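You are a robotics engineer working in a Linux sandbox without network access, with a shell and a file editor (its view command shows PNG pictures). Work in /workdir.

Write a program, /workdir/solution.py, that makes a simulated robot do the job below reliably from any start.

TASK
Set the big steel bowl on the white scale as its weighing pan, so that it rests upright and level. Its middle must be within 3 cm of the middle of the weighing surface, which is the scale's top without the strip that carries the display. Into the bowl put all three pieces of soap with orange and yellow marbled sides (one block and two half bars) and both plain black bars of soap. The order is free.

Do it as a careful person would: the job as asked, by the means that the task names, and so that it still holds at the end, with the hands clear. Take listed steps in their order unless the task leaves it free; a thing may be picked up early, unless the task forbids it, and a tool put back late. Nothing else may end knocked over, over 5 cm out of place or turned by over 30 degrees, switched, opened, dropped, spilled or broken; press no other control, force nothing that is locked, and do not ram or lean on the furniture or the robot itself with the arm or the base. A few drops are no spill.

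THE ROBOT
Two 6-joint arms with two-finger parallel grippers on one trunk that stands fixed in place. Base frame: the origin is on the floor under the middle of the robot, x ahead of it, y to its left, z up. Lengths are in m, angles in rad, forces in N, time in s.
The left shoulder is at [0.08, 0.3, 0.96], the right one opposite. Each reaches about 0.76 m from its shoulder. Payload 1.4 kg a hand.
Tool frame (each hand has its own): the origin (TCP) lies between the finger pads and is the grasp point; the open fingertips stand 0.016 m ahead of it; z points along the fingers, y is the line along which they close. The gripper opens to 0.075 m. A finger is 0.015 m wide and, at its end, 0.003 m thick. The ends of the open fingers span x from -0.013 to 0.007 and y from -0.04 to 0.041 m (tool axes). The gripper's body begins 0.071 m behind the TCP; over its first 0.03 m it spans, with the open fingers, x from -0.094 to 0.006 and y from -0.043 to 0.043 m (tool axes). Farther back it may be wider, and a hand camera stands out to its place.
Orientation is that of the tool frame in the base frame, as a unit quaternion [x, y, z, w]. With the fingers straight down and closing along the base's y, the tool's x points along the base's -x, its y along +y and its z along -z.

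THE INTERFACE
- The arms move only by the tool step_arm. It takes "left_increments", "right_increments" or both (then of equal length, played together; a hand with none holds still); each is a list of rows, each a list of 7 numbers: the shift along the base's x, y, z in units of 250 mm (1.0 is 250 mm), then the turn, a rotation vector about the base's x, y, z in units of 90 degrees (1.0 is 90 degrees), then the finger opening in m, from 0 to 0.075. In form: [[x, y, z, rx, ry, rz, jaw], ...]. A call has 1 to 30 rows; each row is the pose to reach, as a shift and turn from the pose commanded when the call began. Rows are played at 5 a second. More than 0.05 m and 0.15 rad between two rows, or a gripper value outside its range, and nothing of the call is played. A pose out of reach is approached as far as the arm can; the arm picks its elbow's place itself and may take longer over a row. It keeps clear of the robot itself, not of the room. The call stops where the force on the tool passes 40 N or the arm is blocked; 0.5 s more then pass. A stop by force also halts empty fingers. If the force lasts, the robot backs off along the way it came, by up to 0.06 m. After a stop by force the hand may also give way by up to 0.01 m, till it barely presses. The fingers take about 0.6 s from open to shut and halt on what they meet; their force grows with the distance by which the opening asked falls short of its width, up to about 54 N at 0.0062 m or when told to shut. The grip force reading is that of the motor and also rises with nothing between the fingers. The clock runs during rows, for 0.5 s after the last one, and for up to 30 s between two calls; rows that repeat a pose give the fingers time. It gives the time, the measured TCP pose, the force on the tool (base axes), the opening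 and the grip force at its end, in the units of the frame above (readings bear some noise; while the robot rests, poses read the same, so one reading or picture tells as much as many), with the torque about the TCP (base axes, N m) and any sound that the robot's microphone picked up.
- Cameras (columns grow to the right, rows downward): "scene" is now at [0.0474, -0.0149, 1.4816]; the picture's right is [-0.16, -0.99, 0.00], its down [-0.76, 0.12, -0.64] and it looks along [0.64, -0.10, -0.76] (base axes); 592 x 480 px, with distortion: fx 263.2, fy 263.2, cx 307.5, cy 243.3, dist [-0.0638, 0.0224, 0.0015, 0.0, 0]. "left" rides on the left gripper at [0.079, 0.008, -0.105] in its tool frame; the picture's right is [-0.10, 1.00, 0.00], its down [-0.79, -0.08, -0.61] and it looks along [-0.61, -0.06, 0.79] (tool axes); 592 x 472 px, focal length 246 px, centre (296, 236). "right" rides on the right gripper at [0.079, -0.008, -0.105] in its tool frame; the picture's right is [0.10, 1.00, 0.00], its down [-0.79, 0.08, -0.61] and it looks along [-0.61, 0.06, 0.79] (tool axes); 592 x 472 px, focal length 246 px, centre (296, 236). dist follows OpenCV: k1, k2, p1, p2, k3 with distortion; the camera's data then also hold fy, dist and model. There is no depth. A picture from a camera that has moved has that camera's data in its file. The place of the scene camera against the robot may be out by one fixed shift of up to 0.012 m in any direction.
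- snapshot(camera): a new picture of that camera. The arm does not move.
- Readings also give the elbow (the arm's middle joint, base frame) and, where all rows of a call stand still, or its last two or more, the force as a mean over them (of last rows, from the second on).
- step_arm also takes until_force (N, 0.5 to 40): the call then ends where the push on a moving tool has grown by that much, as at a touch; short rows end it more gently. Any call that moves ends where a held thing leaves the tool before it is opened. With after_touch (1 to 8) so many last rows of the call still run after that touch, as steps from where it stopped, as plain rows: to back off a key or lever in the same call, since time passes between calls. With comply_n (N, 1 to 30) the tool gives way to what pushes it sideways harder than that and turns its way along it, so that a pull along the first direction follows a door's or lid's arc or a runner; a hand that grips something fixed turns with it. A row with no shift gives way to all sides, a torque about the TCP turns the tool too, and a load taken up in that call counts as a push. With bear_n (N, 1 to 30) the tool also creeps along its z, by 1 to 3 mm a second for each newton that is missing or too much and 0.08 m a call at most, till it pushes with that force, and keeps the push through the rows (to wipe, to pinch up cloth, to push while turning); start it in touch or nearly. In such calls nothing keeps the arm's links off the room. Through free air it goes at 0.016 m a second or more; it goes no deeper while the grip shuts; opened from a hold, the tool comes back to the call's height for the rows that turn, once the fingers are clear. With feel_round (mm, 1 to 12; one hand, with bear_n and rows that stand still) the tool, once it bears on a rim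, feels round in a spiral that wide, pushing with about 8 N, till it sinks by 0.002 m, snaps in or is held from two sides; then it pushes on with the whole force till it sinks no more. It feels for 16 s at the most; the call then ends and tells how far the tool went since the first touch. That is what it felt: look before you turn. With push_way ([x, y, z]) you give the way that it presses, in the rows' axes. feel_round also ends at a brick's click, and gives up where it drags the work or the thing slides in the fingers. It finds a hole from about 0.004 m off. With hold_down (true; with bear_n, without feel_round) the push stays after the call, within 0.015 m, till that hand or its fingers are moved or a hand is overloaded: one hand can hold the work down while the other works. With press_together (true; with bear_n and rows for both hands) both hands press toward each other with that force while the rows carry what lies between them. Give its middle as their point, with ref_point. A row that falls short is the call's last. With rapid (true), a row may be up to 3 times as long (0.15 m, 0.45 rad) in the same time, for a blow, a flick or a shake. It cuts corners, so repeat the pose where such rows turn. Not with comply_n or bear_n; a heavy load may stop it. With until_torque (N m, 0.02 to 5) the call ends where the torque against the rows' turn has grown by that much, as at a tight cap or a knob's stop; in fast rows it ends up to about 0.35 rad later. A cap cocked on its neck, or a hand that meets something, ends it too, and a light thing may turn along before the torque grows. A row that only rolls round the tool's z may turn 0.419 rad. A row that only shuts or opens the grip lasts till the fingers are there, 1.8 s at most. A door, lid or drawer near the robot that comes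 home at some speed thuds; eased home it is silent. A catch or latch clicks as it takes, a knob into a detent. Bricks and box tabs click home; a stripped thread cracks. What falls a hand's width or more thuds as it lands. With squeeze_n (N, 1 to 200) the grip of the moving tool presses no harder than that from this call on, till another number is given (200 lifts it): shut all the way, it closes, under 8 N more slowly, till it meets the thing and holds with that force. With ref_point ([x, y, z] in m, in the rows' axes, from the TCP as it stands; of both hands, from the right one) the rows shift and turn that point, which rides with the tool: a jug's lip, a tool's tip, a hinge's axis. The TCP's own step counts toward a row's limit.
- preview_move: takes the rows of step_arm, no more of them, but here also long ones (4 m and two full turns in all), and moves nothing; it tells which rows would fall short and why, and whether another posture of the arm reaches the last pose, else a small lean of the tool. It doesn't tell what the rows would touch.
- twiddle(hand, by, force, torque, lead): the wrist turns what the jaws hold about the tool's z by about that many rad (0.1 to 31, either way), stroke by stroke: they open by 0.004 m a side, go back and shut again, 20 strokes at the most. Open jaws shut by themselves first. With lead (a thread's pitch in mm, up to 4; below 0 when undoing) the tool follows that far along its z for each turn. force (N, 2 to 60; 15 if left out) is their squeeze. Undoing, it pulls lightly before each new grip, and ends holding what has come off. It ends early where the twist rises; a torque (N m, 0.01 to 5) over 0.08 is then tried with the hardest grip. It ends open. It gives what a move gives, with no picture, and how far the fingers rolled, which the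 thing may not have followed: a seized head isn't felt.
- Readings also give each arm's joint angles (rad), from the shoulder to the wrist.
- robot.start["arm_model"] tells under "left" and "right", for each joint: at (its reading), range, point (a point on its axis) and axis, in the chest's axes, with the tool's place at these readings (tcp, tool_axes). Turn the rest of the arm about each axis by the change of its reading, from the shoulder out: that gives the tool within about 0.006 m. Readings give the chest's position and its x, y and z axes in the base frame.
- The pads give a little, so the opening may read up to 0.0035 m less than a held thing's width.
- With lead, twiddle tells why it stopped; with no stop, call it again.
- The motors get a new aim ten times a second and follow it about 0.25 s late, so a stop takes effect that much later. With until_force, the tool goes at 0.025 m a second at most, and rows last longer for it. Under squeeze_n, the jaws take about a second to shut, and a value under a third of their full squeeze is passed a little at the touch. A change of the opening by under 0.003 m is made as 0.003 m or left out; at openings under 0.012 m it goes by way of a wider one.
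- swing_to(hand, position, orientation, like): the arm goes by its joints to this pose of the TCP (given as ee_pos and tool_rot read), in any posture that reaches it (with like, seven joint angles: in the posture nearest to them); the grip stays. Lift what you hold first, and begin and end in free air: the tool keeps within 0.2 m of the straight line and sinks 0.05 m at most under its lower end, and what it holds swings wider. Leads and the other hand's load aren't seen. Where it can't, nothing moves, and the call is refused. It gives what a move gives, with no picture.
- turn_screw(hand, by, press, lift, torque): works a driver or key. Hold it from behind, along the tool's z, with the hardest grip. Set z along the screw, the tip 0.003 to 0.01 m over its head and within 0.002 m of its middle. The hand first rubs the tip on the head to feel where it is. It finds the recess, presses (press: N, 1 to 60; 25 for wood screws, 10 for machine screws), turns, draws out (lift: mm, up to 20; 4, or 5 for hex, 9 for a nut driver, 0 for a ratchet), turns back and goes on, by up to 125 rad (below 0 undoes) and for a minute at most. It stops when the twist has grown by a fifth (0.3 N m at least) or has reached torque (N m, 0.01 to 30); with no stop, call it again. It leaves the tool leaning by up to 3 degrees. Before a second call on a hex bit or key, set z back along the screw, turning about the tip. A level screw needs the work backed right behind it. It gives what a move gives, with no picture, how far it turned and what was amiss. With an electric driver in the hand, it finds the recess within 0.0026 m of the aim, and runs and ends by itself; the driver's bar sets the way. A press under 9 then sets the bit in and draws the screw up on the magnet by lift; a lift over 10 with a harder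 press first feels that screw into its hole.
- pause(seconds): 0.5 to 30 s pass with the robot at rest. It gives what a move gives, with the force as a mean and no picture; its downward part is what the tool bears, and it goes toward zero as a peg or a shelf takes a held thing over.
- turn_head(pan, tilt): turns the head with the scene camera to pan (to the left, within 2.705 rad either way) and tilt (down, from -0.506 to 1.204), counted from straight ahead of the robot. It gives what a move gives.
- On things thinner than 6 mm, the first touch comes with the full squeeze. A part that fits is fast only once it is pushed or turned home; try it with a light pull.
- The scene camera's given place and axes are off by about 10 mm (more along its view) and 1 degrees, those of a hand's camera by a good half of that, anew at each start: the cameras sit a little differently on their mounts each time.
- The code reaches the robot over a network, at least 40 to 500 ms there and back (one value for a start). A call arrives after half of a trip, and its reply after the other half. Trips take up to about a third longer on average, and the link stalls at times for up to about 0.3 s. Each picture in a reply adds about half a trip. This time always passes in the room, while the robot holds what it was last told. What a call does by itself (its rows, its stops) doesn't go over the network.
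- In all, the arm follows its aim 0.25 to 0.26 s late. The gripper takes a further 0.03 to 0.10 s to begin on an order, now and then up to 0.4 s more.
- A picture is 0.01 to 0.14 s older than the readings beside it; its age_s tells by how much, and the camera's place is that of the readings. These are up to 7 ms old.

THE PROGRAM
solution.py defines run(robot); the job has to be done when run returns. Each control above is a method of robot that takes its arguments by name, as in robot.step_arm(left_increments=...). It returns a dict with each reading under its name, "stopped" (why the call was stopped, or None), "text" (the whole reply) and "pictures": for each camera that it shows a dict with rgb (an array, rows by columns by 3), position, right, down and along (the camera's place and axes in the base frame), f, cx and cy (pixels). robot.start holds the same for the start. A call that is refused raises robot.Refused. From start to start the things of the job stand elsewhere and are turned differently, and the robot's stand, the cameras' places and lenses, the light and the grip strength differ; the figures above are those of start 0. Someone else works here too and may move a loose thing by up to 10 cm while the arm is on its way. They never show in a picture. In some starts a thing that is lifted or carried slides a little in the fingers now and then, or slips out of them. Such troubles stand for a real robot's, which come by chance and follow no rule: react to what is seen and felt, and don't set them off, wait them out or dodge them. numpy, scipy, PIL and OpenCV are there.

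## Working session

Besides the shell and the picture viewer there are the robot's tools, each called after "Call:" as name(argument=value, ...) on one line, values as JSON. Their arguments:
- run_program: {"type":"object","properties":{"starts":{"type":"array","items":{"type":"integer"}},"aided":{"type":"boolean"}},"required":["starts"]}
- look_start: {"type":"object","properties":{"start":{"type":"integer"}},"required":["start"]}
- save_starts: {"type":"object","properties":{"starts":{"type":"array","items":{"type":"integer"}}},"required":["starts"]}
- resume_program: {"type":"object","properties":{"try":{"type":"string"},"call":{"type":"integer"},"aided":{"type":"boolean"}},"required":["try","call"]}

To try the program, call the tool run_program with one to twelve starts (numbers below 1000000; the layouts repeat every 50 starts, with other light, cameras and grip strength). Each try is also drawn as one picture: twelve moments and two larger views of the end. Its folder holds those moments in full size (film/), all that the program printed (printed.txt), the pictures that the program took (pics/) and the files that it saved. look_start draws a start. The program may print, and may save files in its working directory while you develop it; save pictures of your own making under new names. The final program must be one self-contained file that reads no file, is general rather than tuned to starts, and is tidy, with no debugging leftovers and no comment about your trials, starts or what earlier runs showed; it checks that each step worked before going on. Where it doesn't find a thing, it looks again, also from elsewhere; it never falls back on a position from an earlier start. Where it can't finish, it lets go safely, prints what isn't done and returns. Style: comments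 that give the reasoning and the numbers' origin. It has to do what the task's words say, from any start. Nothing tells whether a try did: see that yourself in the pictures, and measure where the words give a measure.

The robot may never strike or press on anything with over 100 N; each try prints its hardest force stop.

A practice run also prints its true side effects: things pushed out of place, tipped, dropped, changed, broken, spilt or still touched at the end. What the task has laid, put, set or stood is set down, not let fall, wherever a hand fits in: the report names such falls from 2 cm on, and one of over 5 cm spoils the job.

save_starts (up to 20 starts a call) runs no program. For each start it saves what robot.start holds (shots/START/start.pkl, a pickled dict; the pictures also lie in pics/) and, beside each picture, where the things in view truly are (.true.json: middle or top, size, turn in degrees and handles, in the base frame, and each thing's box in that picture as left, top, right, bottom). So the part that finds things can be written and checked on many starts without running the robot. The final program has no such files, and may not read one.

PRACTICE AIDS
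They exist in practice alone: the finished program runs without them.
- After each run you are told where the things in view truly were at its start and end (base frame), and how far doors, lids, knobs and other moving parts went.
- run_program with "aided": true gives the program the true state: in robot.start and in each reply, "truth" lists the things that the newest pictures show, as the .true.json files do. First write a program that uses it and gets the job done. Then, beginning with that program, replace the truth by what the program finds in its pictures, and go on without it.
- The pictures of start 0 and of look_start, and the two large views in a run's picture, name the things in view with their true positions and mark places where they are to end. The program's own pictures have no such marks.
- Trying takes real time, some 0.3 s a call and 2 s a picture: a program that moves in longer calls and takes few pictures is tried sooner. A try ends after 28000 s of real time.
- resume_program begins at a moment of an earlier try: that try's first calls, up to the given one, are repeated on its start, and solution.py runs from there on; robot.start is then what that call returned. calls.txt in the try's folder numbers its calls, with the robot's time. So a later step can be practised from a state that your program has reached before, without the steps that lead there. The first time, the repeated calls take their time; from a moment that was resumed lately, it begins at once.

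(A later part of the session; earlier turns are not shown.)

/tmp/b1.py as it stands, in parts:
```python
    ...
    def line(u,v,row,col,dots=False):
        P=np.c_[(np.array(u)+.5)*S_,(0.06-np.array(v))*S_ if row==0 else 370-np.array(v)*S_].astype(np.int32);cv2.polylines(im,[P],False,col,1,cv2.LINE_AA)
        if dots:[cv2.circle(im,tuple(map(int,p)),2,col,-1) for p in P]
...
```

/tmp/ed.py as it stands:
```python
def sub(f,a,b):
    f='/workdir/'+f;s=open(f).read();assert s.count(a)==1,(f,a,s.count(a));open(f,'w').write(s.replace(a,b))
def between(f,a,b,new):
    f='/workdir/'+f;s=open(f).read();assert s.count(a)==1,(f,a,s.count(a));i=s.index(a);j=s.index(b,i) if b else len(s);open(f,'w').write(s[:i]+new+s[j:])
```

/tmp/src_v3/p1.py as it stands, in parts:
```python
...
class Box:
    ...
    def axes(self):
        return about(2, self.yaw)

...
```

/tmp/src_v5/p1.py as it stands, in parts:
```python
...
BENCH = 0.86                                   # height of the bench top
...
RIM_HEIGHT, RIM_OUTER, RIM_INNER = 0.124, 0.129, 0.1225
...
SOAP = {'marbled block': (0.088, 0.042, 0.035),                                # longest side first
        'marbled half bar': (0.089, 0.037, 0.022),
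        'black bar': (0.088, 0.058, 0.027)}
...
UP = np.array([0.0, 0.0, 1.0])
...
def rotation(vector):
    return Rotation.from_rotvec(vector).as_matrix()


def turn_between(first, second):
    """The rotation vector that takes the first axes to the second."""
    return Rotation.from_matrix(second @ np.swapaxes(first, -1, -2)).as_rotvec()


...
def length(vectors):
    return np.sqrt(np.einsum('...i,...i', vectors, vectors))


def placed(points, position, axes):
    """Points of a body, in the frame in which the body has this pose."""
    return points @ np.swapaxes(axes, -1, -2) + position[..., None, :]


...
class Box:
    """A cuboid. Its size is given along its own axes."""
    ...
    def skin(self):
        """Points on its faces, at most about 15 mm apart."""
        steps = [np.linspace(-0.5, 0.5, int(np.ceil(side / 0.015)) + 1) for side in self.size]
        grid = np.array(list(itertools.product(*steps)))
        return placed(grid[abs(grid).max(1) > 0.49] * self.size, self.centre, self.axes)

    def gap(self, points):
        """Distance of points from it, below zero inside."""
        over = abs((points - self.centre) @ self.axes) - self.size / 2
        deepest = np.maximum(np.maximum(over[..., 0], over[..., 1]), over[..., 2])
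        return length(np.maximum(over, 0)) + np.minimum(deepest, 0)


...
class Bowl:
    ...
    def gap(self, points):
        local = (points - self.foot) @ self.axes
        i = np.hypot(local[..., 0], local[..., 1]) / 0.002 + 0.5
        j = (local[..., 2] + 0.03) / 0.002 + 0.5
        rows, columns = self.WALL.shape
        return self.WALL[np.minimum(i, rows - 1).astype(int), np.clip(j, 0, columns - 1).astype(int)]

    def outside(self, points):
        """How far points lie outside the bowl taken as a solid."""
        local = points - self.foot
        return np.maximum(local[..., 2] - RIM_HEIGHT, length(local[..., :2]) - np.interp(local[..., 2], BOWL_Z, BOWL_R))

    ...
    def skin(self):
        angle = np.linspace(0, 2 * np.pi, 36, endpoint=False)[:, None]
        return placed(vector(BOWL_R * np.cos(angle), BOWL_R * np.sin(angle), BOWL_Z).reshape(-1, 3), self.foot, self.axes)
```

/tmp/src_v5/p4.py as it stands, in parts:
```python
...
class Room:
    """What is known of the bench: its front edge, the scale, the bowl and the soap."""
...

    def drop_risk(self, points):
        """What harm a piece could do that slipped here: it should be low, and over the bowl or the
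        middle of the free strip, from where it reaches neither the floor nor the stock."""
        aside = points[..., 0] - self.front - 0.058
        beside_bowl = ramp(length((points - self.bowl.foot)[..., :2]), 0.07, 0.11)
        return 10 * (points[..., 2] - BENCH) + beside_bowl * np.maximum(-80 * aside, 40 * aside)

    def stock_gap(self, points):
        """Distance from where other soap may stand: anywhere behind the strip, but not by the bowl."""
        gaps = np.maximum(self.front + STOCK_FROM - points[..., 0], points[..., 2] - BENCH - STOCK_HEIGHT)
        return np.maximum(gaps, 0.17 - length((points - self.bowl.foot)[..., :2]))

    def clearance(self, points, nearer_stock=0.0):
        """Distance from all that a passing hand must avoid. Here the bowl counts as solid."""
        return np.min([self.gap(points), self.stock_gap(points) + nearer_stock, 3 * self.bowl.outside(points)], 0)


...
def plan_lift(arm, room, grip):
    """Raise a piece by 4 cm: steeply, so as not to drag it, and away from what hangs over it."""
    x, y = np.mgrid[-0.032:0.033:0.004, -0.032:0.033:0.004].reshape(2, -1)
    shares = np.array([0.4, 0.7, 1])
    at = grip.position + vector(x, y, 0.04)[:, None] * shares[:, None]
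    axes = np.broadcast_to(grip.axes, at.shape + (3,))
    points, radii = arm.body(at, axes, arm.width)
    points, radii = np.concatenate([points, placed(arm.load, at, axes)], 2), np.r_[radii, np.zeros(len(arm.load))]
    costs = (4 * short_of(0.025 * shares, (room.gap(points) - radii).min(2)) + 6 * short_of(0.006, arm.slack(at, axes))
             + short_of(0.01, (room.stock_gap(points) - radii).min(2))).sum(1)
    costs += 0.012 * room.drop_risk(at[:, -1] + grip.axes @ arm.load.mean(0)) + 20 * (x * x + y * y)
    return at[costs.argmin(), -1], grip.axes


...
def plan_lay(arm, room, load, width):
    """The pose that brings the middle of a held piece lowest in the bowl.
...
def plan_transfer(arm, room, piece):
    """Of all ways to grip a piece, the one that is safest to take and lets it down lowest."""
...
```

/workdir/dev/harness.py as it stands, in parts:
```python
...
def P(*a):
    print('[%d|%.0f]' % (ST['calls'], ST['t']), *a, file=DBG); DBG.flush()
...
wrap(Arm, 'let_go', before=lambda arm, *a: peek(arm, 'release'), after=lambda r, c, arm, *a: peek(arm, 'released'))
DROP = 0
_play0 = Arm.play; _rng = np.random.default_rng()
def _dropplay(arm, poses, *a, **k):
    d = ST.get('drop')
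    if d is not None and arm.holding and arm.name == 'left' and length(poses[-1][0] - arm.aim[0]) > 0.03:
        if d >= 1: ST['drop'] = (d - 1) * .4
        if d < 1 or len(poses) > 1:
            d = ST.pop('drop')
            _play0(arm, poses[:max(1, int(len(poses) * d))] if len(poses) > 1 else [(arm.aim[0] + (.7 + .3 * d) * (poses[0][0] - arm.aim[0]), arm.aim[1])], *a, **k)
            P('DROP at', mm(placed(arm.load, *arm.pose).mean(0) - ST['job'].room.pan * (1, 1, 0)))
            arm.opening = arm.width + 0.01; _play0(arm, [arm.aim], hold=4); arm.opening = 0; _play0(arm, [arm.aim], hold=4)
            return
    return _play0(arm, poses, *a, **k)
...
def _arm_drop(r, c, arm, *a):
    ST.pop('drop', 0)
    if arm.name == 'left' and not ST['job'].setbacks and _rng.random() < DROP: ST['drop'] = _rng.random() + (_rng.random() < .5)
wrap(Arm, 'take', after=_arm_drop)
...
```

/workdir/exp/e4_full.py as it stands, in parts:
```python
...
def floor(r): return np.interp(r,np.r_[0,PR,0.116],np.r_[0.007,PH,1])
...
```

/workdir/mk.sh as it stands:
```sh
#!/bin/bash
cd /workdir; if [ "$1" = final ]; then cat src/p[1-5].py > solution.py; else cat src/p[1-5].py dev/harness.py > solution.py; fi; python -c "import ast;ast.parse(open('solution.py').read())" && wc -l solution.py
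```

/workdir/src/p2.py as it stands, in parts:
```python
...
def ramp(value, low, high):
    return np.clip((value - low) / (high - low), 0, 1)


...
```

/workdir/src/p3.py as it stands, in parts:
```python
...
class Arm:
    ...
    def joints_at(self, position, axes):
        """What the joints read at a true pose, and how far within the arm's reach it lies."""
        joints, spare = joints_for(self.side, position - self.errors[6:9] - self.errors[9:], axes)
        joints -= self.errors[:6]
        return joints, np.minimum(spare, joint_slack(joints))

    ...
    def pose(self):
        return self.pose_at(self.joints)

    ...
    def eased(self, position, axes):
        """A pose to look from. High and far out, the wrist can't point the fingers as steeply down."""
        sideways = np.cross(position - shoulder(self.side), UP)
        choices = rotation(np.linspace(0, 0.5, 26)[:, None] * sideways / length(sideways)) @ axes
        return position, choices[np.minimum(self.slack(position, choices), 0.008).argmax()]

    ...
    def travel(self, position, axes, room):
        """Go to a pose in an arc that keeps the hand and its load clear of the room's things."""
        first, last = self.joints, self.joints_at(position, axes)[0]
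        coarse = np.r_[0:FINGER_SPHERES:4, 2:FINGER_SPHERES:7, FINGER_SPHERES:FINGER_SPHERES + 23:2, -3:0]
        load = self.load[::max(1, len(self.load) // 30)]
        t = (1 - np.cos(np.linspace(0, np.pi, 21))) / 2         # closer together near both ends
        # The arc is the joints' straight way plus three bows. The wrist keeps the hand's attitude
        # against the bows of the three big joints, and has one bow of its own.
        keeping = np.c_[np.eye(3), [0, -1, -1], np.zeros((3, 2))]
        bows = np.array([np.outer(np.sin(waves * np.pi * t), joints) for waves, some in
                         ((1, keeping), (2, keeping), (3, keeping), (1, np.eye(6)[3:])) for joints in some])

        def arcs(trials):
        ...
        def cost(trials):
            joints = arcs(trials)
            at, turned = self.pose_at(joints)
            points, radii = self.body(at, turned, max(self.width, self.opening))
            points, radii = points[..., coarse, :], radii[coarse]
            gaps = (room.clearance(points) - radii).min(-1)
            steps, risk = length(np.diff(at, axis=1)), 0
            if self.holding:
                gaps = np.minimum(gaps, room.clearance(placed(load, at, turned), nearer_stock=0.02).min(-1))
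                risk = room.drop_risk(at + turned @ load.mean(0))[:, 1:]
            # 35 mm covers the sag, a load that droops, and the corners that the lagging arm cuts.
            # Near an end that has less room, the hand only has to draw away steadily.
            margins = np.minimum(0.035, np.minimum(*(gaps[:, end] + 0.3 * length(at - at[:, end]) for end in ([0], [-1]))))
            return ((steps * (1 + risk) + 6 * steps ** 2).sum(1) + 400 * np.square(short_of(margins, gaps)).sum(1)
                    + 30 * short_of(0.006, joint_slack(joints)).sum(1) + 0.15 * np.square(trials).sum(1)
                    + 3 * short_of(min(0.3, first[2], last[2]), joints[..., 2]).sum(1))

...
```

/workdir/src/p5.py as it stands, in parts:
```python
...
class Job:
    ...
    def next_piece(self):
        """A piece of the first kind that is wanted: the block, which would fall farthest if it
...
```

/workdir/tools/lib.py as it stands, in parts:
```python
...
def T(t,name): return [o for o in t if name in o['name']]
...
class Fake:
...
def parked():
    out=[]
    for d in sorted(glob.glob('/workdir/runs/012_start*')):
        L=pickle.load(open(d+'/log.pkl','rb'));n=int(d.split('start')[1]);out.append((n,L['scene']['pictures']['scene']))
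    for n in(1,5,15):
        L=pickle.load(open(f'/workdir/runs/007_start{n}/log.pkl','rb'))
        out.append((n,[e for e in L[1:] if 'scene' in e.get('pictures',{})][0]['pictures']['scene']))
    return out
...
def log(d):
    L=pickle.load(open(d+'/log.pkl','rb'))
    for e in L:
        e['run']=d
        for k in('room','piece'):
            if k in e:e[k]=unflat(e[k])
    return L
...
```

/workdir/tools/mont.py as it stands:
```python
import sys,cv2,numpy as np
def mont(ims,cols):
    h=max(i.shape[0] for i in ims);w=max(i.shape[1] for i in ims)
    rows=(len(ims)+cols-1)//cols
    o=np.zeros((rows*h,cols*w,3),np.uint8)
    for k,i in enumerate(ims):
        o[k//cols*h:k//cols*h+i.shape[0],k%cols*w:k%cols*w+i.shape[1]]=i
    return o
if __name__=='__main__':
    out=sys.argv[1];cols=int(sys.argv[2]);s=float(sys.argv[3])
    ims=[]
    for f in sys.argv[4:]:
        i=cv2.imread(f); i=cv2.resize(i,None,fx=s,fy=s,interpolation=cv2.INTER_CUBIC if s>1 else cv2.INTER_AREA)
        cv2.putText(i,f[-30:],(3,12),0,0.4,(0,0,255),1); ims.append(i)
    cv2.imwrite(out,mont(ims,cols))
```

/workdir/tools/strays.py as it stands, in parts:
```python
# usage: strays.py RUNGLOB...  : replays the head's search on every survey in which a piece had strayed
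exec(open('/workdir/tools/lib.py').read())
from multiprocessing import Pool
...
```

```bash
cd /workdir; cat > tools/drop.py <<'E'
import os;os.environ['OMP_NUM_THREADS']='1'
exec(open('/workdir/tools/lib.py').read())
cv2.setNumThreads(1)
from multiprocessing import Pool
I3=np.eye(3)
def field(room):
    o=room.pan*[1,1,0]
    stock=[Box('',o+[.016,.305,.901],I3,[.06,.108,.082]),Box('',o+[.136,.444,.893],I3,[.3,.09,.066]),Box('',o+[.205,.229,.893],I3,[.3,.088,.066]),Box('',o+[.22,.34,.893],I3,[.3,.09,.066]),Box('',[room.front+.5,0,BENCH-.1],I3,[1,4,.2])]
    lo=o+[-.25,-.2,.75];G=lo+.003*np.stack(np.mgrid[0:150,0:290,0:110],-1)
    D=np.min([b.gap(G) for b in stock+room.pieces+[room.scale,room.bowl]],0);N=np.stack(np.gradient(D),-1);N/=length(N)[...,None]+1e-9
    return lo,D,N
def fall(F,size,p,R,v,w,mu=.8):
    lo,D,Nn=F;g=np.array(list(itertools.product(*[np.linspace(-.5,.5,int(s/.022)+2) for s in size])));pts=g[(abs(g)>.49).sum(1)>=2]*size
    J=(size@size-size**2)/12;dt=.001;p,R,v,w=[x.copy() for x in(p,R,v,w)];act=np.arange(len(p));out=p.copy()
    for it in range(1100):
        r=pts@np.swapaxes(R,1,2);q=(r+p[:,None]-lo)/.003;i=np.clip(np.round(q),0,np.array(D.shape)-1).astype(int);d=D[i[...,0],i[...,1],i[...,2]]
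        a,b=np.nonzero(d<.003);n=Nn[tuple(i[a,b].T)];d=d[a,b]+((q[a,b]-i[a,b]).clip(-.5,.5)*n).sum(1)*.003;k=d<0;a,b,n,d=a[k],b[k],n[k],d[k]
        v[:,2]-=9.81*dt
        if len(a):
            rr=r[a,b];cnt=np.bincount(a,minlength=len(p))[a];u=v[a]+np.cross(w[a],rr);un=(u*n).sum(1);ut=u-un[:,None]*n;s=length(ut)
            fn=np.maximum(0,-d*6000-un*160)/cnt*dt;f=n*fn[:,None]-ut/(s+1e-9)[:,None]*np.minimum(mu*fn,.2*s/cnt)[:,None]
            dv=np.zeros_like(v);dl=np.zeros_like(v);np.add.at(dv,a,f);np.add.at(dl,a,np.cross(rr,f));v+=dv
            w+=np.einsum('nij,nj->ni',R,np.einsum('nij,ni->nj',R,dl)/J)
        p+=v*dt;R=rotation(w*dt)@R
        if it%25==24:
            out[act]=p;k=(p[:,2]>.8)&((length(v)+.04*length(w)>.006)|(it<120));act,p,R,v,w=act[k],p[k],R[k],v[k],w[k]
            if not len(act):break
    return out
def carry(room):
    job=Job(Fake(0));arm=job.left;job.room=room;piece=job.next_piece()
    g=plan_transfer(arm,room,piece);room.pieces.remove(piece)
    arm.load=(piece.skin()-g.position)@g.axes;arm.width=arm.held_width=g.width;arm.opening=0
    lay=plan_lay(arm,room,arm.load,g.width);lowest=placed(arm.load,*lay.pose())[:,2].min()
    above=arm.eased(*lay.pose((room.bowl.foot[2]+RIM_HEIGHT+0.02-lowest)/lay.back[2]));F=field(room);res=[]
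    for variant in VARIANTS:
        variant();P=[plan_lift(arm,room,g)];arm.joints=arm.joints_at(*P[-1])[0]
        arm.play=lambda poses,*a,**k:P.extend((a-.006*UP,b) for a,b in poses);arm.travel(*above,room)
        at=np.array([p[0] for p in P]);ax=np.array([p[1] for p in P]);s=np.r_[0,np.cumsum(length(np.diff(at,axis=0))+.05*length(turn_between(ax[:-1],ax[1:])))]
        rng=np.random.default_rng(1);n=240;u=(np.arange(n)+.5)/n*s[-1];k=np.searchsorted(s,u)-1;f=((u-s[k])/(s[k+1]-s[k]))[:,None]
        pos=at[k]+f*(at[k+1]-at[k])+rng.normal(0,.005,(n,3));A=rotation(f*turn_between(ax[k],ax[k+1]))@ax[k]
        off=A@arm.load.mean(0);w=np.cross(off,-UP)/.03*rng.uniform(0,3,(n,1))+rng.normal(0,.7,(n,3))
        R=rotation(w*.06)@A@g.axes.T@piece.axes;v=(at[k+1]-at[k])/.2*.8
        end=fall(F,piece.size,pos+off,R,v,w);floor=end[:,2]<.82;inb=room.bowl.outside(end)<0;stock=~floor&~inb&(end[:,0]>room.front+.11)
        res.append((floor.reshape(6,-1).mean(1),stock.mean(),inb.mean(),s[-1]))
    return piece.kind+('^' if piece.bottom>.875 else ''),res
exec(open('/tmp/variants.py').read())
rooms=[]
for run in sys.argv[1].split(','):
    L=log('/workdir/runs/'+run);seen=set()
    for e in L:
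        if e['what']=='survey' and 'label' not in e and length(e['room'].bowl.foot-e['room'].pan)<.03 and e['room'].pieces and len(e['room'].pile) not in seen:seen.add(len(e['room'].pile));rooms.append(e['room'])
with Pool(2) as P:R=P.map(carry,rooms)
for kind in sorted({r[0] for r in R}):
    for i in range(len(VARIANTS)):
        X=[r[1][i] for r in R if r[0]==kind];fl=np.mean([x[0] for x in X],0)
        print('%-18s v%d floor %4.1f%%'%(kind,i,100*fl.mean()),(100*fl).round().astype(int),'behind %2.0f%% bowl %2.0f%% len %.0f'%tuple(np.mean([x[1:] for x in X],0)*(100,100,1000)),[int(100*x[0].mean()) for x in X])
print('all',[round(100*np.mean([r[1][i][0].mean() for r in R]),1) for i in range(len(VARIANTS))])
E
cat > /tmp/variants.py <<'E'
old=Room.drop_risk
def v0():Room.drop_risk=old
def inward(self,points):
    apart=length((points-self.bowl.foot)[...,:2]);x=self.front+.058
    aside=points[...,0]-x-(self.bowl.foot[0]-x)*ramp(apart,.25,.19)
    return 10*(points[...,2]-BENCH)+ramp(apart,.07,.11)*np.maximum(-80*aside,40*aside)
def v1():Room.drop_risk=inward
VARIANTS=[v0,v1]
E
time python tools/drop.py 023_start34,023_start36,021_start28,020_start23
```

```text
black bar          v0 floor  1.7% [0 0 0 9 1 0] behind  0% bowl 27% len 355 [1, 1, 2, 1]
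black bar          v1 floor  0.0% [0 0 0 0 0 0] behind 14% bowl 29% len 377 [0, 0, 0, 0]
black bar^         v0 floor  5.8% [ 0  2 17 16  1  0] behind  0% bowl 31% len 315 [5, 5, 6]
black bar^         v1 floor  0.1% [0 0 0 0 1 0] behind 28% bowl 37% len 300 [0, 0, 0]
marbled block      v0 floor 17.0% [ 1  8 10 15 65  3] behind  2% bowl 14% len 547 [19, 15, 14, 18]
marbled block      v1 floor  7.4% [ 1 18 21  0  2  2] behind 12% bowl 19% len 565 [8, 10, 5, 5]
marbled half bar   v0 floor 20.6% [ 0  2 25 84 12  0] behind  0% bowl 27% len 388 [18, 19, 25, 20]
marbled half bar   v1 floor  1.4% [0 3 1 3 1 0] behind 19% bowl 29% len 407 [0, 1, 2, 0]
marbled half bar^  v0 floor 20.0% [ 1  4 24 80 11  0] behind  0% bowl 28% len 355 [14, 20, 22, 22]
marbled half bar^  v1 floor  2.1% [1 7 0 3 1 0] behind 18% bowl 30% len 372 [3, 2, 1, 0]
all [np.float64(13.4), np.float64(2.3)]
real	1m19.687s
user	2m16.213s
sys	0m14.303s
```

```bash
cd /workdir; python - <<'E'
exec(open('/tmp/ed.py').read())
sub('tools/drop.py',"res.append((floor.reshape(6,-1).mean(1),stock.mean(),inb.mean(),s[-1]))","res.append((floor.reshape(6,-1).mean(1),stock.mean(),inb.mean(),s[-1],end-room.pan*(1,1,0),pos+off-room.pan*(1,1,0),floor,inb))")
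sub('tools/drop.py',"x[1:] for x in X","x[1:4] for x in X")
open('/workdir/tools/drop.py','a').write('''
ims=[]
for i in range(len(VARIANTS)):
  for kinds in(('marbled block',),('marbled half bar','marbled half bar^'),('black bar','black bar^')):
    im=np.full((240,500,3),255,np.uint8);px=lambda p:(int((.56-p[1])*750),int((.13-p[0])*750))
    for a,b in(((-.114,.56),(-.114,-.1)),):cv2.line(im,px(a),px(b),(0,0,0))
    for a,b in(((-.053,.1),(.005,.188)),((-.014,.25),(.046,.36)),((-.014,.4),(.2,.49)),((.055,.185),(.2,.273))):cv2.rectangle(im,px(a),px(b),(150,150,150))
    cv2.circle(im,px((0,0)),97,(150,150,150))
    for r in R:
        if r[0] in kinds:
            end,st,fl,inb=r[1][i][4:]
            for e,s,f,b in zip(end,st,fl,inb):
                cv2.circle(im,px(s),1 if f else 0,(0,0,255) if f else (0,200,0),-1)
                if not b and not f:cv2.circle(im,px(e),1,(255,0,0) if e[2]<.9 else (255,0,255),-1)
    cv2.putText(im,'v%d %s'%(i,kinds[0]),(3,15),0,.5,(0,0,0));ims.append(im)
cv2.imwrite('/workdir/view/a.png',mont(ims,3))
''')
E
cat > /tmp/variants.py <<'E'
def make(back,far,near):
    def inward(self,points):
        apart=length((points-self.bowl.foot)[...,:2]);x=self.front+.058
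        aside=points[...,0]-x-(self.bowl.foot[0]-back-x)*ramp(apart,far,near)
        return 10*(points[...,2]-BENCH)+ramp(apart,.07,.11)*np.maximum(-80*aside,40*aside)
    return lambda:setattr(Room,'drop_risk',inward)
VARIANTS=[make(0,.25,.19),make(.015,.25,.19),make(.015,.33,.23)]
E
time python tools/drop.py 023_start34,023_start36,021_start28,020_start23
```

```text
black bar          v0 floor  0.0% [0 0 0 0 0 0] behind 16% bowl 31% len 381 [0, 0, 0, 0]
black bar          v1 floor  0.0% [0 0 0 0 0 0] behind  8% bowl 32% len 359 [0, 0, 0, 0]
black bar          v2 floor  0.0% [0 0 0 0 0 0] behind  9% bowl 32% len 361 [0, 0, 0, 0]
black bar^         v0 floor  0.0% [0 0 0 0 0 0] behind 26% bowl 38% len 310 [0, 0, 0]
black bar^         v1 floor  0.0% [0 0 0 0 0 0] behind 13% bowl 38% len 296 [0, 0, 0]
black bar^         v2 floor  0.0% [0 0 0 0 0 0] behind 15% bowl 38% len 302 [0, 0, 0]
marbled block      v0 floor  5.6% [ 1 14 12  1  4  1] behind 11% bowl 17% len 565 [6, 6, 3, 6]
marbled block      v1 floor  6.3% [ 1 10 10  0 14  2] behind  3% bowl 16% len 555 [6, 8, 5, 4]
marbled block      v2 floor  9.8% [ 0 14 29  2 12  2] behind  4% bowl 15% len 552 [8, 14, 7, 8]
marbled half bar   v0 floor  0.9% [0 3 1 2 0 0] behind 19% bowl 29% len 410 [1, 0, 0, 0]
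marbled half bar   v1 floor  3.0% [ 0  1  2 12  2  0] behind  7% bowl 28% len 403 [4, 1, 3, 3]
marbled half bar   v2 floor  6.7% [ 0 13  6 16  6  0] behind  9% bowl 26% len 431 [8, 4, 5, 8]
marbled half bar^  v0 floor  2.3% [1 8 0 2 3 0] behind 18% bowl 30% len 373 [2, 1, 3, 2]
marbled half bar^  v1 floor  4.6% [ 1  1  5 18  3  0] behind  4% bowl 30% len 364 [7, 3, 5, 1]
marbled half bar^  v2 floor  6.0% [ 0 11  2 19  4  0] behind  8% bowl 29% len 374 [10, 6, 4, 2]
all [np.float64(1.9), np.float64(2.9), np.float64(4.7)]
real	1m31.879s
user	2m41.421s
sys	0m14.452s
```

View /workdir/view/a.png

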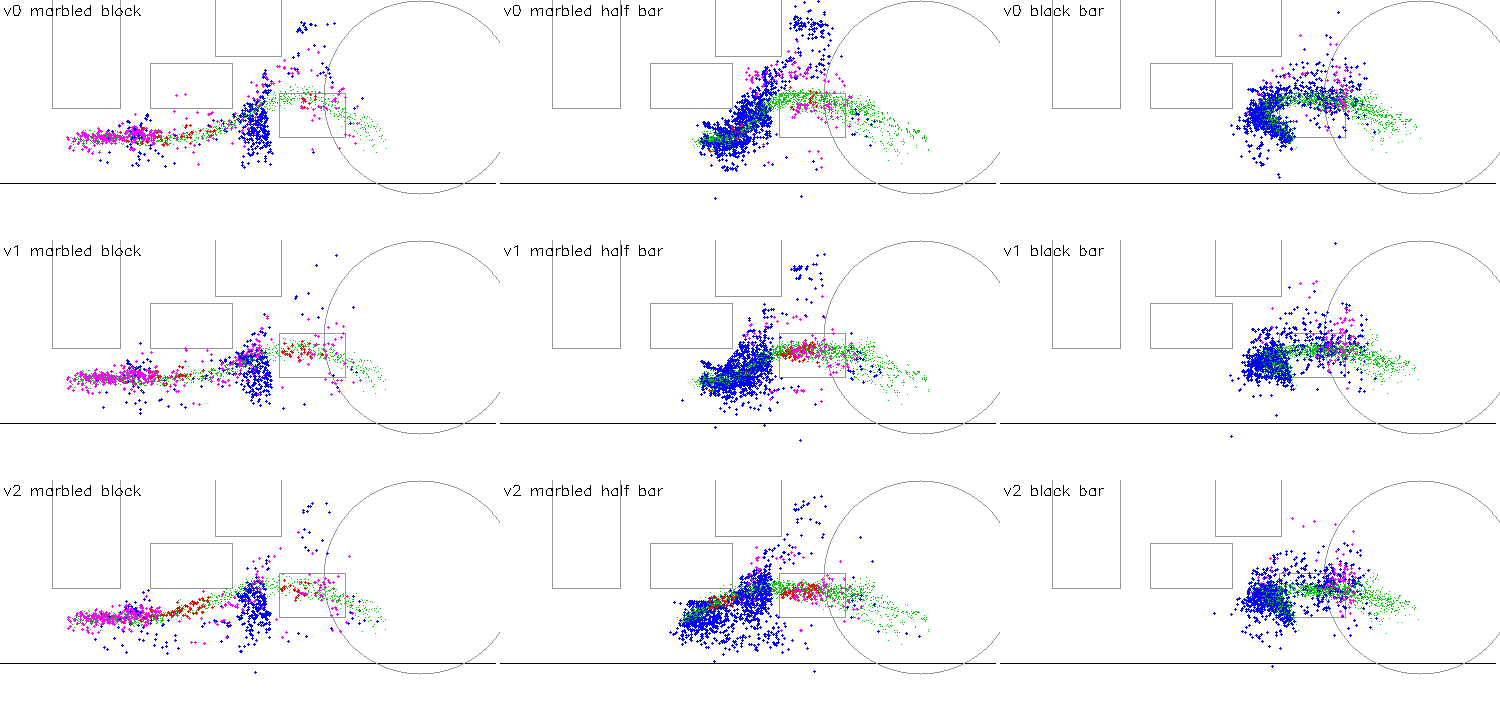

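```bash
cd /workdir; python - <<'E'
exec(open('/tmp/ed.py').read())
between('src/p4.py',"    def drop_risk(self, points):","    def stock_gap(",'''    def drop_risk(self, load):
        """What harm a piece with these points could do if it slipped. It should be low, and over the bowl or
        the middle of the free strip, from where it reaches neither the floor nor the stock. Next to the
        bowl it has to be high, but there the strip is wider."""
        middle = load.mean(-2)
        apart = length((middle - self.bowl.foot)[..., :2])
        aside = middle[..., 0] - self.front - 0.058 - 0.042 * ramp(apart, 0.25, 0.19)
        return 10 * (middle[..., 2] - BENCH) + ramp(apart, 0.07, 0.11) * np.maximum(-80 * aside, 40 * aside)

''')
sub('src/p4.py',"room.drop_risk(at[:, -1] + grip.axes @ arm.load.mean(0))","room.drop_risk(placed(arm.load, at[:, -1], grip.axes))")
sub('src/p3.py',"""                gaps = np.minimum(gaps, room.clearance(placed(load, at, turned), nearer_stock=0.02).min(-1))
                risk = room.drop_risk(at + turned @ load.mean(0))[:, 1:]
""","""                points = placed(load, at, turned)
                gaps = np.minimum(gaps, room.clearance(points, nearer_stock=0.02).min(-1))
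                risk = room.drop_risk(points)[:, 1:]
""")
sub('src/p3.py',"load = self.load[::max(1, len(self.load) // 30)]","load = np.vstack([self.load[:len(self.load) // 2:4], self.load[:len(self.load) // 2:-4]])")
E
cat > /tmp/variants.py <<'E'
old=Room.drop_risk
def make(k,h=0):
    def f(self,load):
        return old(self,load)+k*np.ptp(load[...,0],axis=-1)*ramp(length((load.mean(-2)-self.bowl.foot)[...,:2]),.07,.11)+h*(load.mean(-2)[...,2]-BENCH)
    return lambda:setattr(Room,'drop_risk',f)
VARIANTS=[make(0),make(40),make(0,15)]
E
python - <<'E'
exec(open('/workdir/tools/lib.py').read())
for k,s in SOAP.items():print(k,len(Box(k,[0,0,0],np.eye(3),s).skin()))
print(len(Bowl([0,0,0]).skin()))
E
time python tools/drop.py 023_start34,023_start36,021_start28,020_start23,020_start19,021_start29
```

```text
marbled block 92
marbled half bar 74
black bar 90
324
black bar          v0 floor  0.0% [0 0 0 0 0 0] behind 11% bowl 32% len 377 [0, 0, 0, 0, 0, 0]
black bar          v1 floor  0.0% [0 0 0 0 0 0] behind  9% bowl 45% len 385 [0, 0, 0, 0, 0, 0]
black bar          v2 floor  0.0% [0 0 0 0 0 0] behind  9% bowl 33% len 383 [0, 0, 0, 0, 0, 0]
black bar^         v0 floor  0.2% [0 0 0 0 0 0] behind 17% bowl 34% len 330 [0, 0, 0, 0, 0]
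black bar^         v1 floor  0.8% [0 0 2 2 0 0] behind 14% bowl 44% len 329 [0, 0, 0, 0, 2]
black bar^         v2 floor  0.1% [0 0 0 0 0 0] behind 16% bowl 34% len 323 [0, 0, 0, 0, 0]
marbled block      v0 floor  6.4% [ 0 13 15  0  8  1] behind  6% bowl 18% len 545 [6, 5, 7, 6, 7, 5]
marbled block      v1 floor  5.9% [ 0 15  7  5  8  1] behind  6% bowl 21% len 549 [4, 2, 4, 10, 3, 10]
marbled block      v2 floor  7.6% [ 0 14 17  2 11  1] behind  4% bowl 17% len 540 [4, 7, 9, 7, 7, 7]
marbled half bar   v0 floor  2.6% [0 2 1 8 5 0] behind  8% bowl 27% len 387 [1, 1, 4, 4, 3, 1]
marbled half bar   v1 floor  3.2% [0 3 4 9 3 0] behind 10% bowl 27% len 385 [2, 0, 8, 2, 2, 2]
marbled half bar   v2 floor  3.0% [ 0  1  2 10  5  0] behind  7% bowl 26% len 385 [2, 0, 5, 4, 2, 1]
marbled half bar^  v0 floor  3.9% [ 1  1  3 13  5  0] behind  5% bowl 30% len 365 [2, 2, 4, 4, 4, 3]
marbled half bar^  v1 floor  3.8% [ 1  2  7 11  3  0] behind  7% bowl 31% len 369 [2, 4, 4, 4, 5, 3]
marbled half bar^  v2 floor  4.4% [ 0  2  3 17  4  0] behind  5% bowl 30% len 362 [1, 5, 5, 5, 3, 5]
all [np.float64(2.7), np.float64(2.8), np.float64(3.1)]
real	2m26.314s
user	3m57.948s
sys	0m21.665s
```

```bash
cd /workdir; python - <<'E'
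exec(open('/tmp/ed.py').read())
between('src/p4.py',"    def drop_risk(self, load):","    def stock_gap(",'''    def drop_risk(self, points):
        """What harm a piece could do that slipped here. It should be low, and over the bowl or the middle
        of the free strip, from where it reaches neither the floor nor the stock. Next to the bowl it
        has to be high, but there the strip is wider."""
        apart = length((points - self.bowl.foot)[..., :2])
        aside = points[..., 0] - self.front - 0.058 - 0.044 * ramp(apart, 0.25, 0.19)
        return 10 * (points[..., 2] - BENCH) + ramp(apart, 0.07, 0.11) * np.maximum(-80 * aside, 40 * aside)

''')
sub('src/p4.py',"room.drop_risk(placed(arm.load, at[:, -1], grip.axes))","room.drop_risk(at[:, -1] + grip.axes @ arm.load.mean(0))")
sub('src/p3.py',"""                points = placed(load, at, turned)
                gaps = np.minimum(gaps, room.clearance(points, nearer_stock=0.02).min(-1))
                risk = room.drop_risk(points)[:, 1:]
""","""                gaps = np.minimum(gaps, room.clearance(placed(self.load[::3], at, turned), nearer_stock=0.02).min(-1))
                risk = room.drop_risk(at + turned @ self.load.mean(0))[:, 1:]
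""")
sub('src/p3.py',"        load = np.vstack([self.load[:len(self.load) // 2:4], self.load[:len(self.load) // 2:-4]])\n","")
sub('dev/harness.py',"DROP = 0\n","DROP = 0.45\n")
sub('dev/harness.py',"(d - 1) * .4","0.2 + (d - 1) * .5")
sub('dev/harness.py',"_rng.random() + (_rng.random() < .5)","_rng.random() + (_rng.random() < .9)")
E
./mk.sh
```

```text
1709 solution.py
```

Call:
run_program(starts=[34,26,37,38], aided=true)

```text
start 34: the program ran to its end; ended at 793 s after 434 calls; force stops 0; side effects: none; picture: runs/024_start34/film.png
truly, at the start (base frame, m): steel mixing bowl middle [0.641, -0.394, 0.922], turned -89.0 degrees; kitchen scale pan top [0.612, -0.13, 0.878], turned 90.0 degrees; marbled soap half bar middle [0.546, 0.16, 0.916], turned -90.0 degrees; marbled soap half bar middle [0.545, 0.159, 0.879], turned -90.0 degrees; marbled soap bar middle [0.538, 0.314, 0.904], turned -138.0 degrees; tar soap bar middle [0.59, 0.017, 0.9], turned -90.0 degrees; tar soap bar middle [0.586, 0.011, 0.873], turned -90.0 degrees; clay soap bar middle [0.608, 0.314, 0.893], turned -90.0 degrees; clay soap bar middle [0.63, 0.314, 0.893], turned -90.0 degrees; plain soap bar middle [0.627, 0.191, 0.873], turned -90.0 degrees; plain soap bar middle [0.627, 0.19, 0.9], turned -90.0 degrees; rose soap bar middle [0.652, 0.315, 0.893], turned -90.0 degrees; plain soap bar middle [0.629, 0.173, 0.929], turned -90.0 degrees; rose soap bar middle [0.672, 0.314, 0.892], turned -90.0 degrees; rose soap bar middle [0.695, 0.314, 0.892], turned -90.0 degrees; sage soap bar middle [0.695, 0.21, 0.893], turned -90.0 degrees
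truly, at the end (base frame, m): steel mixing bowl middle [0.594, -0.124, 0.94], turned -69.0 degrees; marbled soap half bar middle [0.56, -0.155, 0.915], turned 126.0 degrees; marbled soap half bar middle [0.577, -0.102, 0.929], turned 135.0 degrees; marbled soap bar middle [0.592, -0.123, 0.901], turned -171.0 degrees; tar soap bar middle [0.628, -0.094, 0.932], turned -55.0 degrees; tar soap bar middle [0.591, -0.109, 0.964], turned -44.0 degrees
truly, parts that move: press lever turns from 0 (shut) to 90 (open) degrees: -0 at the start, -0 to -0 on the way, -0 at the end; press ram slides from 0 (shut) to 38 (open) mm: -0 at the start, -0 to -0 on the way, -0 at the end; kitchen scale tare button slides from 0 (shut) to 2 (open) mm: -0 at the start, -0 to -0 on the way, -0 at the end
Looking again, because the load slipped out of the fingers.
Looking again, because the load slipped out of the fingers.
Looking again, because the load slipped out of the fingers.
The bowl stands on the scale with all five pieces of soap in it.

start 26: the program ran to its end; ended at 2053 s after 571 calls; force stops 0; side effects: honey soap on the floor; picture: runs/024_start26/film.png
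truly, at the start (base frame, m): steel mixing bowl middle [0.64, -0.26, 0.922], turned -90.0 degrees; kitchen scale pan top [0.612, -0.03, 0.878], turned 90.0 degrees; marbled soap half bar middle [0.546, 0.26, 0.916], turned -90.0 degrees; marbled soap half bar middle [0.545, 0.259, 0.879], turned -90.0 degrees; marbled soap bar middle [0.546, 0.368, 0.904], turned 145.0 degrees; tar soap bar middle [0.59, 0.117, 0.9], turned -90.0 degrees; tar soap bar middle [0.586, 0.111, 0.873], turned -90.0 degrees; plain soap bar middle [0.627, 0.29, 0.9], turned -90.0 degrees; plain soap bar middle [0.627, 0.291, 0.873], turned -90.0 degrees; plain soap bar middle [0.629, 0.273, 0.929], turned -90.0 degrees; clay soap bar middle [0.608, 0.414, 0.893], turned -90.0 degrees; clay soap bar middle [0.63, 0.414, 0.893], turned -90.0 degrees; rose soap bar middle [0.652, 0.415, 0.893], turned -90.0 degrees; sage soap bar middle [0.695, 0.31, 0.893], turned -90.0 degrees; charcoal soap bar middle [0.679, 0.199, 0.893], turned -90.0 degrees; rose soap bar middle [0.695, 0.414, 0.892], turned -90.0 degrees
truly, at the end (base frame, m): steel mixing bowl middle [0.604, -0.023, 0.94], turned -91.0 degrees; marbled soap half bar middle [0.36, 0.329, 0.011], turned 2.0 degrees; marbled soap half bar middle [0.622, 0.007, 0.91], turned 156.0 degrees; marbled soap bar middle [0.605, -0.034, 0.898], turned -96.0 degrees; tar soap bar middle [0.583, -0.057, 0.93], turned -27.0 degrees; tar soap bar middle [0.616, 0.02, 0.931], turned -8.0 degrees; clay soap bar middle [0.607, 0.414, 0.893], turned -89.0 degrees; clay soap bar middle [0.629, 0.414, 0.893], turned -89.0 degrees
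truly, parts that move: press lever turns from 0 (shut) to 90 (open) degrees: -0 at the start, -0 to -0 on the way, -0 at the end; press ram slides from 0 (shut) to 38 (open) mm: -0 at the start, -0 to -0 on the way, -0 at the end; kitchen scale tare button slides from 0 (shut) to 2 (open) mm: -0 at the start, -0 to -0 on the way, -0 at the end; desk fan vanes turns from 0 (shut) to 180 (open) degrees: 0 at the start, 0 to 0 on the way, 0 at the end
Looking again, because the load slipped out of the fingers.
Looking again, because the load slipped out of the fingers.
Looking again, because something is in the hand's way.
Looking again, because the load slipped out of the fingers.
Looking again, because other soap was taken for the marbled half bar.
Looking again, because other soap was taken for the marbled half bar.
Looking again, because other soap was taken for the marbled half bar.
Looking again, because other soap was taken for the marbled half bar.
Looking again, because no more of the soap is in sight.
Looking again, because other soap was taken for the marbled half bar.
Looking again, because no more of the soap is in sight.
Not done: 1 of the marbled half bar pieces not known to be in the bowl.

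start 37: the program ran to its end; ended at 2024 s after 966 calls; force stops 0; side effects: none; picture: runs/024_start37/film.png
truly, at the start (base frame, m): steel mixing bowl middle [0.599, -0.35, 0.922], turned 175.0 degrees; kitchen scale pan top [0.612, -0.08, 0.878], turned 90.0 degrees; marbled soap half bar middle [0.546, 0.21, 0.916], turned -90.0 degrees; marbled soap half bar middle [0.545, 0.209, 0.879], turned -90.0 degrees; marbled soap bar middle [0.524, 0.337, 0.904], turned -47.0 degrees; tar soap bar middle [0.59, 0.067, 0.9], turned -90.0 degrees; tar soap bar middle [0.586, 0.061, 0.873], turned -90.0 degrees; clay soap bar middle [0.608, 0.364, 0.893], turned -90.0 degrees; plain soap bar middle [0.627, 0.241, 0.873], turned -90.0 degrees; plain soap bar middle [0.627, 0.24, 0.9], turned -90.0 degrees; clay soap bar middle [0.63, 0.364, 0.893], turned -90.0 degrees; plain soap bar middle [0.629, 0.223, 0.929], turned -90.0 degrees; rose soap bar middle [0.652, 0.365, 0.893], turned -90.0 degrees; rose soap bar middle [0.672, 0.364, 0.892], turned -90.0 degrees; sage soap bar middle [0.695, 0.26, 0.893], turned -90.0 degrees; rose soap bar middle [0.695, 0.364, 0.892], turned -90.0 degrees
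truly, at the end (base frame, m): steel mixing bowl middle [0.59, -0.07, 0.94], turned 178.0 degrees; marbled soap half bar middle [0.578, -0.105, 0.935], turned -102.0 degrees; marbled soap bar middle [0.583, -0.08, 0.898], turned 55.0 degrees; tar soap bar middle [0.617, -0.105, 0.948], turned 14.0 degrees; tar soap bar middle [0.556, -0.046, 0.94], turned -35.0 degrees; clay soap bar middle [0.608, 0.364, 0.893], turned -90.0 degrees; clay soap bar middle [0.63, 0.364, 0.893], turned -90.0 degrees; rose soap bar middle [0.652, 0.365, 0.893], turned -90.0 degrees
truly, parts that move: press lever turns from 0 (shut) to 90 (open) degrees: -0 at the start, -0 to -0 on the way, -0 at the end; press ram slides from 0 (shut) to 38 (open) mm: -0 at the start, -0 to -0 on the way, -0 at the end; kitchen scale tare button slides from 0 (shut) to 2 (open) mm: -0 at the start, -0 to -0 on the way, -0 at the end
Looking again, because the bowl is not where it was seen.
Looking again, because the load slipped out of the fingers.
Looking again, because the load slipped out of the fingers.
Looking again, because the fingers shut to 0 mm instead of 37 mm.
Looking again, because something is in the hand's way.
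Looking again, because the bowl is not where it was seen.
Looking again, because the load slipped out of the fingers.
Looking again, because the black bar is not where it was seen.
Looking again, because the fingers shut to 0 mm instead of 27 mm.
Looking again, because the fingers shut to 0 mm instead of 58 mm.
Looking again, because the load slipped out of the fingers.
Looking again, because the fingers shut to 0 mm instead of 58 mm.
Looking again, because the fingers shut to 0 mm instead of 58 mm.
The bowl stands on the scale with all five pieces of soap in it.

start 38: the program ran to its end; ended at 902 s after 470 calls; force stops 0; side effects: none; picture: runs/024_start38/film.png
truly, at the start (base frame, m): steel mixing bowl middle [0.576, -0.316, 0.922], turned 4.0 degrees; kitchen scale pan top [0.562, -0.03, 0.878], turned 90.0 degrees; marbled soap half bar middle [0.496, 0.26, 0.916], turned -90.0 degrees; marbled soap half bar middle [0.495, 0.259, 0.879], turned -90.0 degrees; marbled soap bar middle [0.475, 0.395, 0.904], turned 97.0 degrees; tar soap bar middle [0.54, 0.117, 0.9], turned -90.0 degrees; tar soap bar middle [0.536, 0.111, 0.873], turned -90.0 degrees; plain soap bar middle [0.577, 0.291, 0.873], turned -90.0 degrees; plain soap bar middle [0.577, 0.29, 0.9], turned -90.0 degrees; clay soap bar middle [0.558, 0.414, 0.893], turned -90.0 degrees; plain soap bar middle [0.579, 0.273, 0.929], turned -90.0 degrees; clay soap bar middle [0.58, 0.414, 0.893], turned -90.0 degrees; rose soap bar middle [0.602, 0.415, 0.893], turned -90.0 degrees; rose soap bar middle [0.622, 0.414, 0.892], turned -90.0 degrees; charcoal soap bar middle [0.629, 0.199, 0.893], turned -90.0 degrees; sage soap bar middle [0.645, 0.31, 0.893], turned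 -90.0 degrees
truly, at the end (base frame, m): steel mixing bowl middle [0.554, -0.028, 0.94], turned 19.0 degrees; marbled soap half bar middle [0.548, -0.02, 0.929], turned 162.0 degrees; marbled soap bar middle [0.552, -0.017, 0.901], turned -98.0 degrees; tar soap bar middle [0.523, -0.065, 0.933], turned 154.0 degrees; tar soap bar middle [0.558, 0.02, 0.932], turned -14.0 degrees; clay soap bar middle [0.558, 0.414, 0.893], turned -90.0 degrees; clay soap bar middle [0.58, 0.414, 0.893], turned -90.0 degrees; rose soap bar middle [0.602, 0.415, 0.893], turned -90.0 degrees; plain soap bar middle [0.579, 0.274, 0.929], turned -90.0 degrees; plain soap bar middle [0.577, 0.291, 0.9], turned -90.0 degrees; rose soap bar middle [0.622, 0.414, 0.892], turned -90.0 degrees; plain soap bar middle [0.576, 0.292, 0.873], turned -90.0 degrees; rose soap bar middle [0.645, 0.414, 0.892], turned -90.0 degrees
truly, parts that move: press lever turns from 0 (shut) to 90 (open) degrees: -0 at the start, -0 to -0 on the way, -0 at the end; press ram slides from 0 (shut) to 38 (open) mm: -0 at the start, -0 to -0 on the way, -0 at the end; kitchen scale tare button slides from 0 (shut) to 2 (open) mm: -0 at the start, -0 to -0 on the way, -0 at the end; desk fan speed dial turns from 0 (shut) to 120 (open) degrees: 0 at the start, 0 to 0 on the way, 0 at the end; desk fan vanes turns from 0 (shut) to 180 (open) degrees: 0 at the start, 0 to 0 on the way, 0 at the end
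Looking again, because the load slipped out of the fingers.
Looking again, because the load slipped out of the fingers.
Looking again, because the fingers shut to 0 mm instead of 58 mm.
Looking again, because the black bar is not where it was seen.
Looking again, because the black bar is not where it was seen.
The bowl stands on the scale with all five pieces of soap in it.
```

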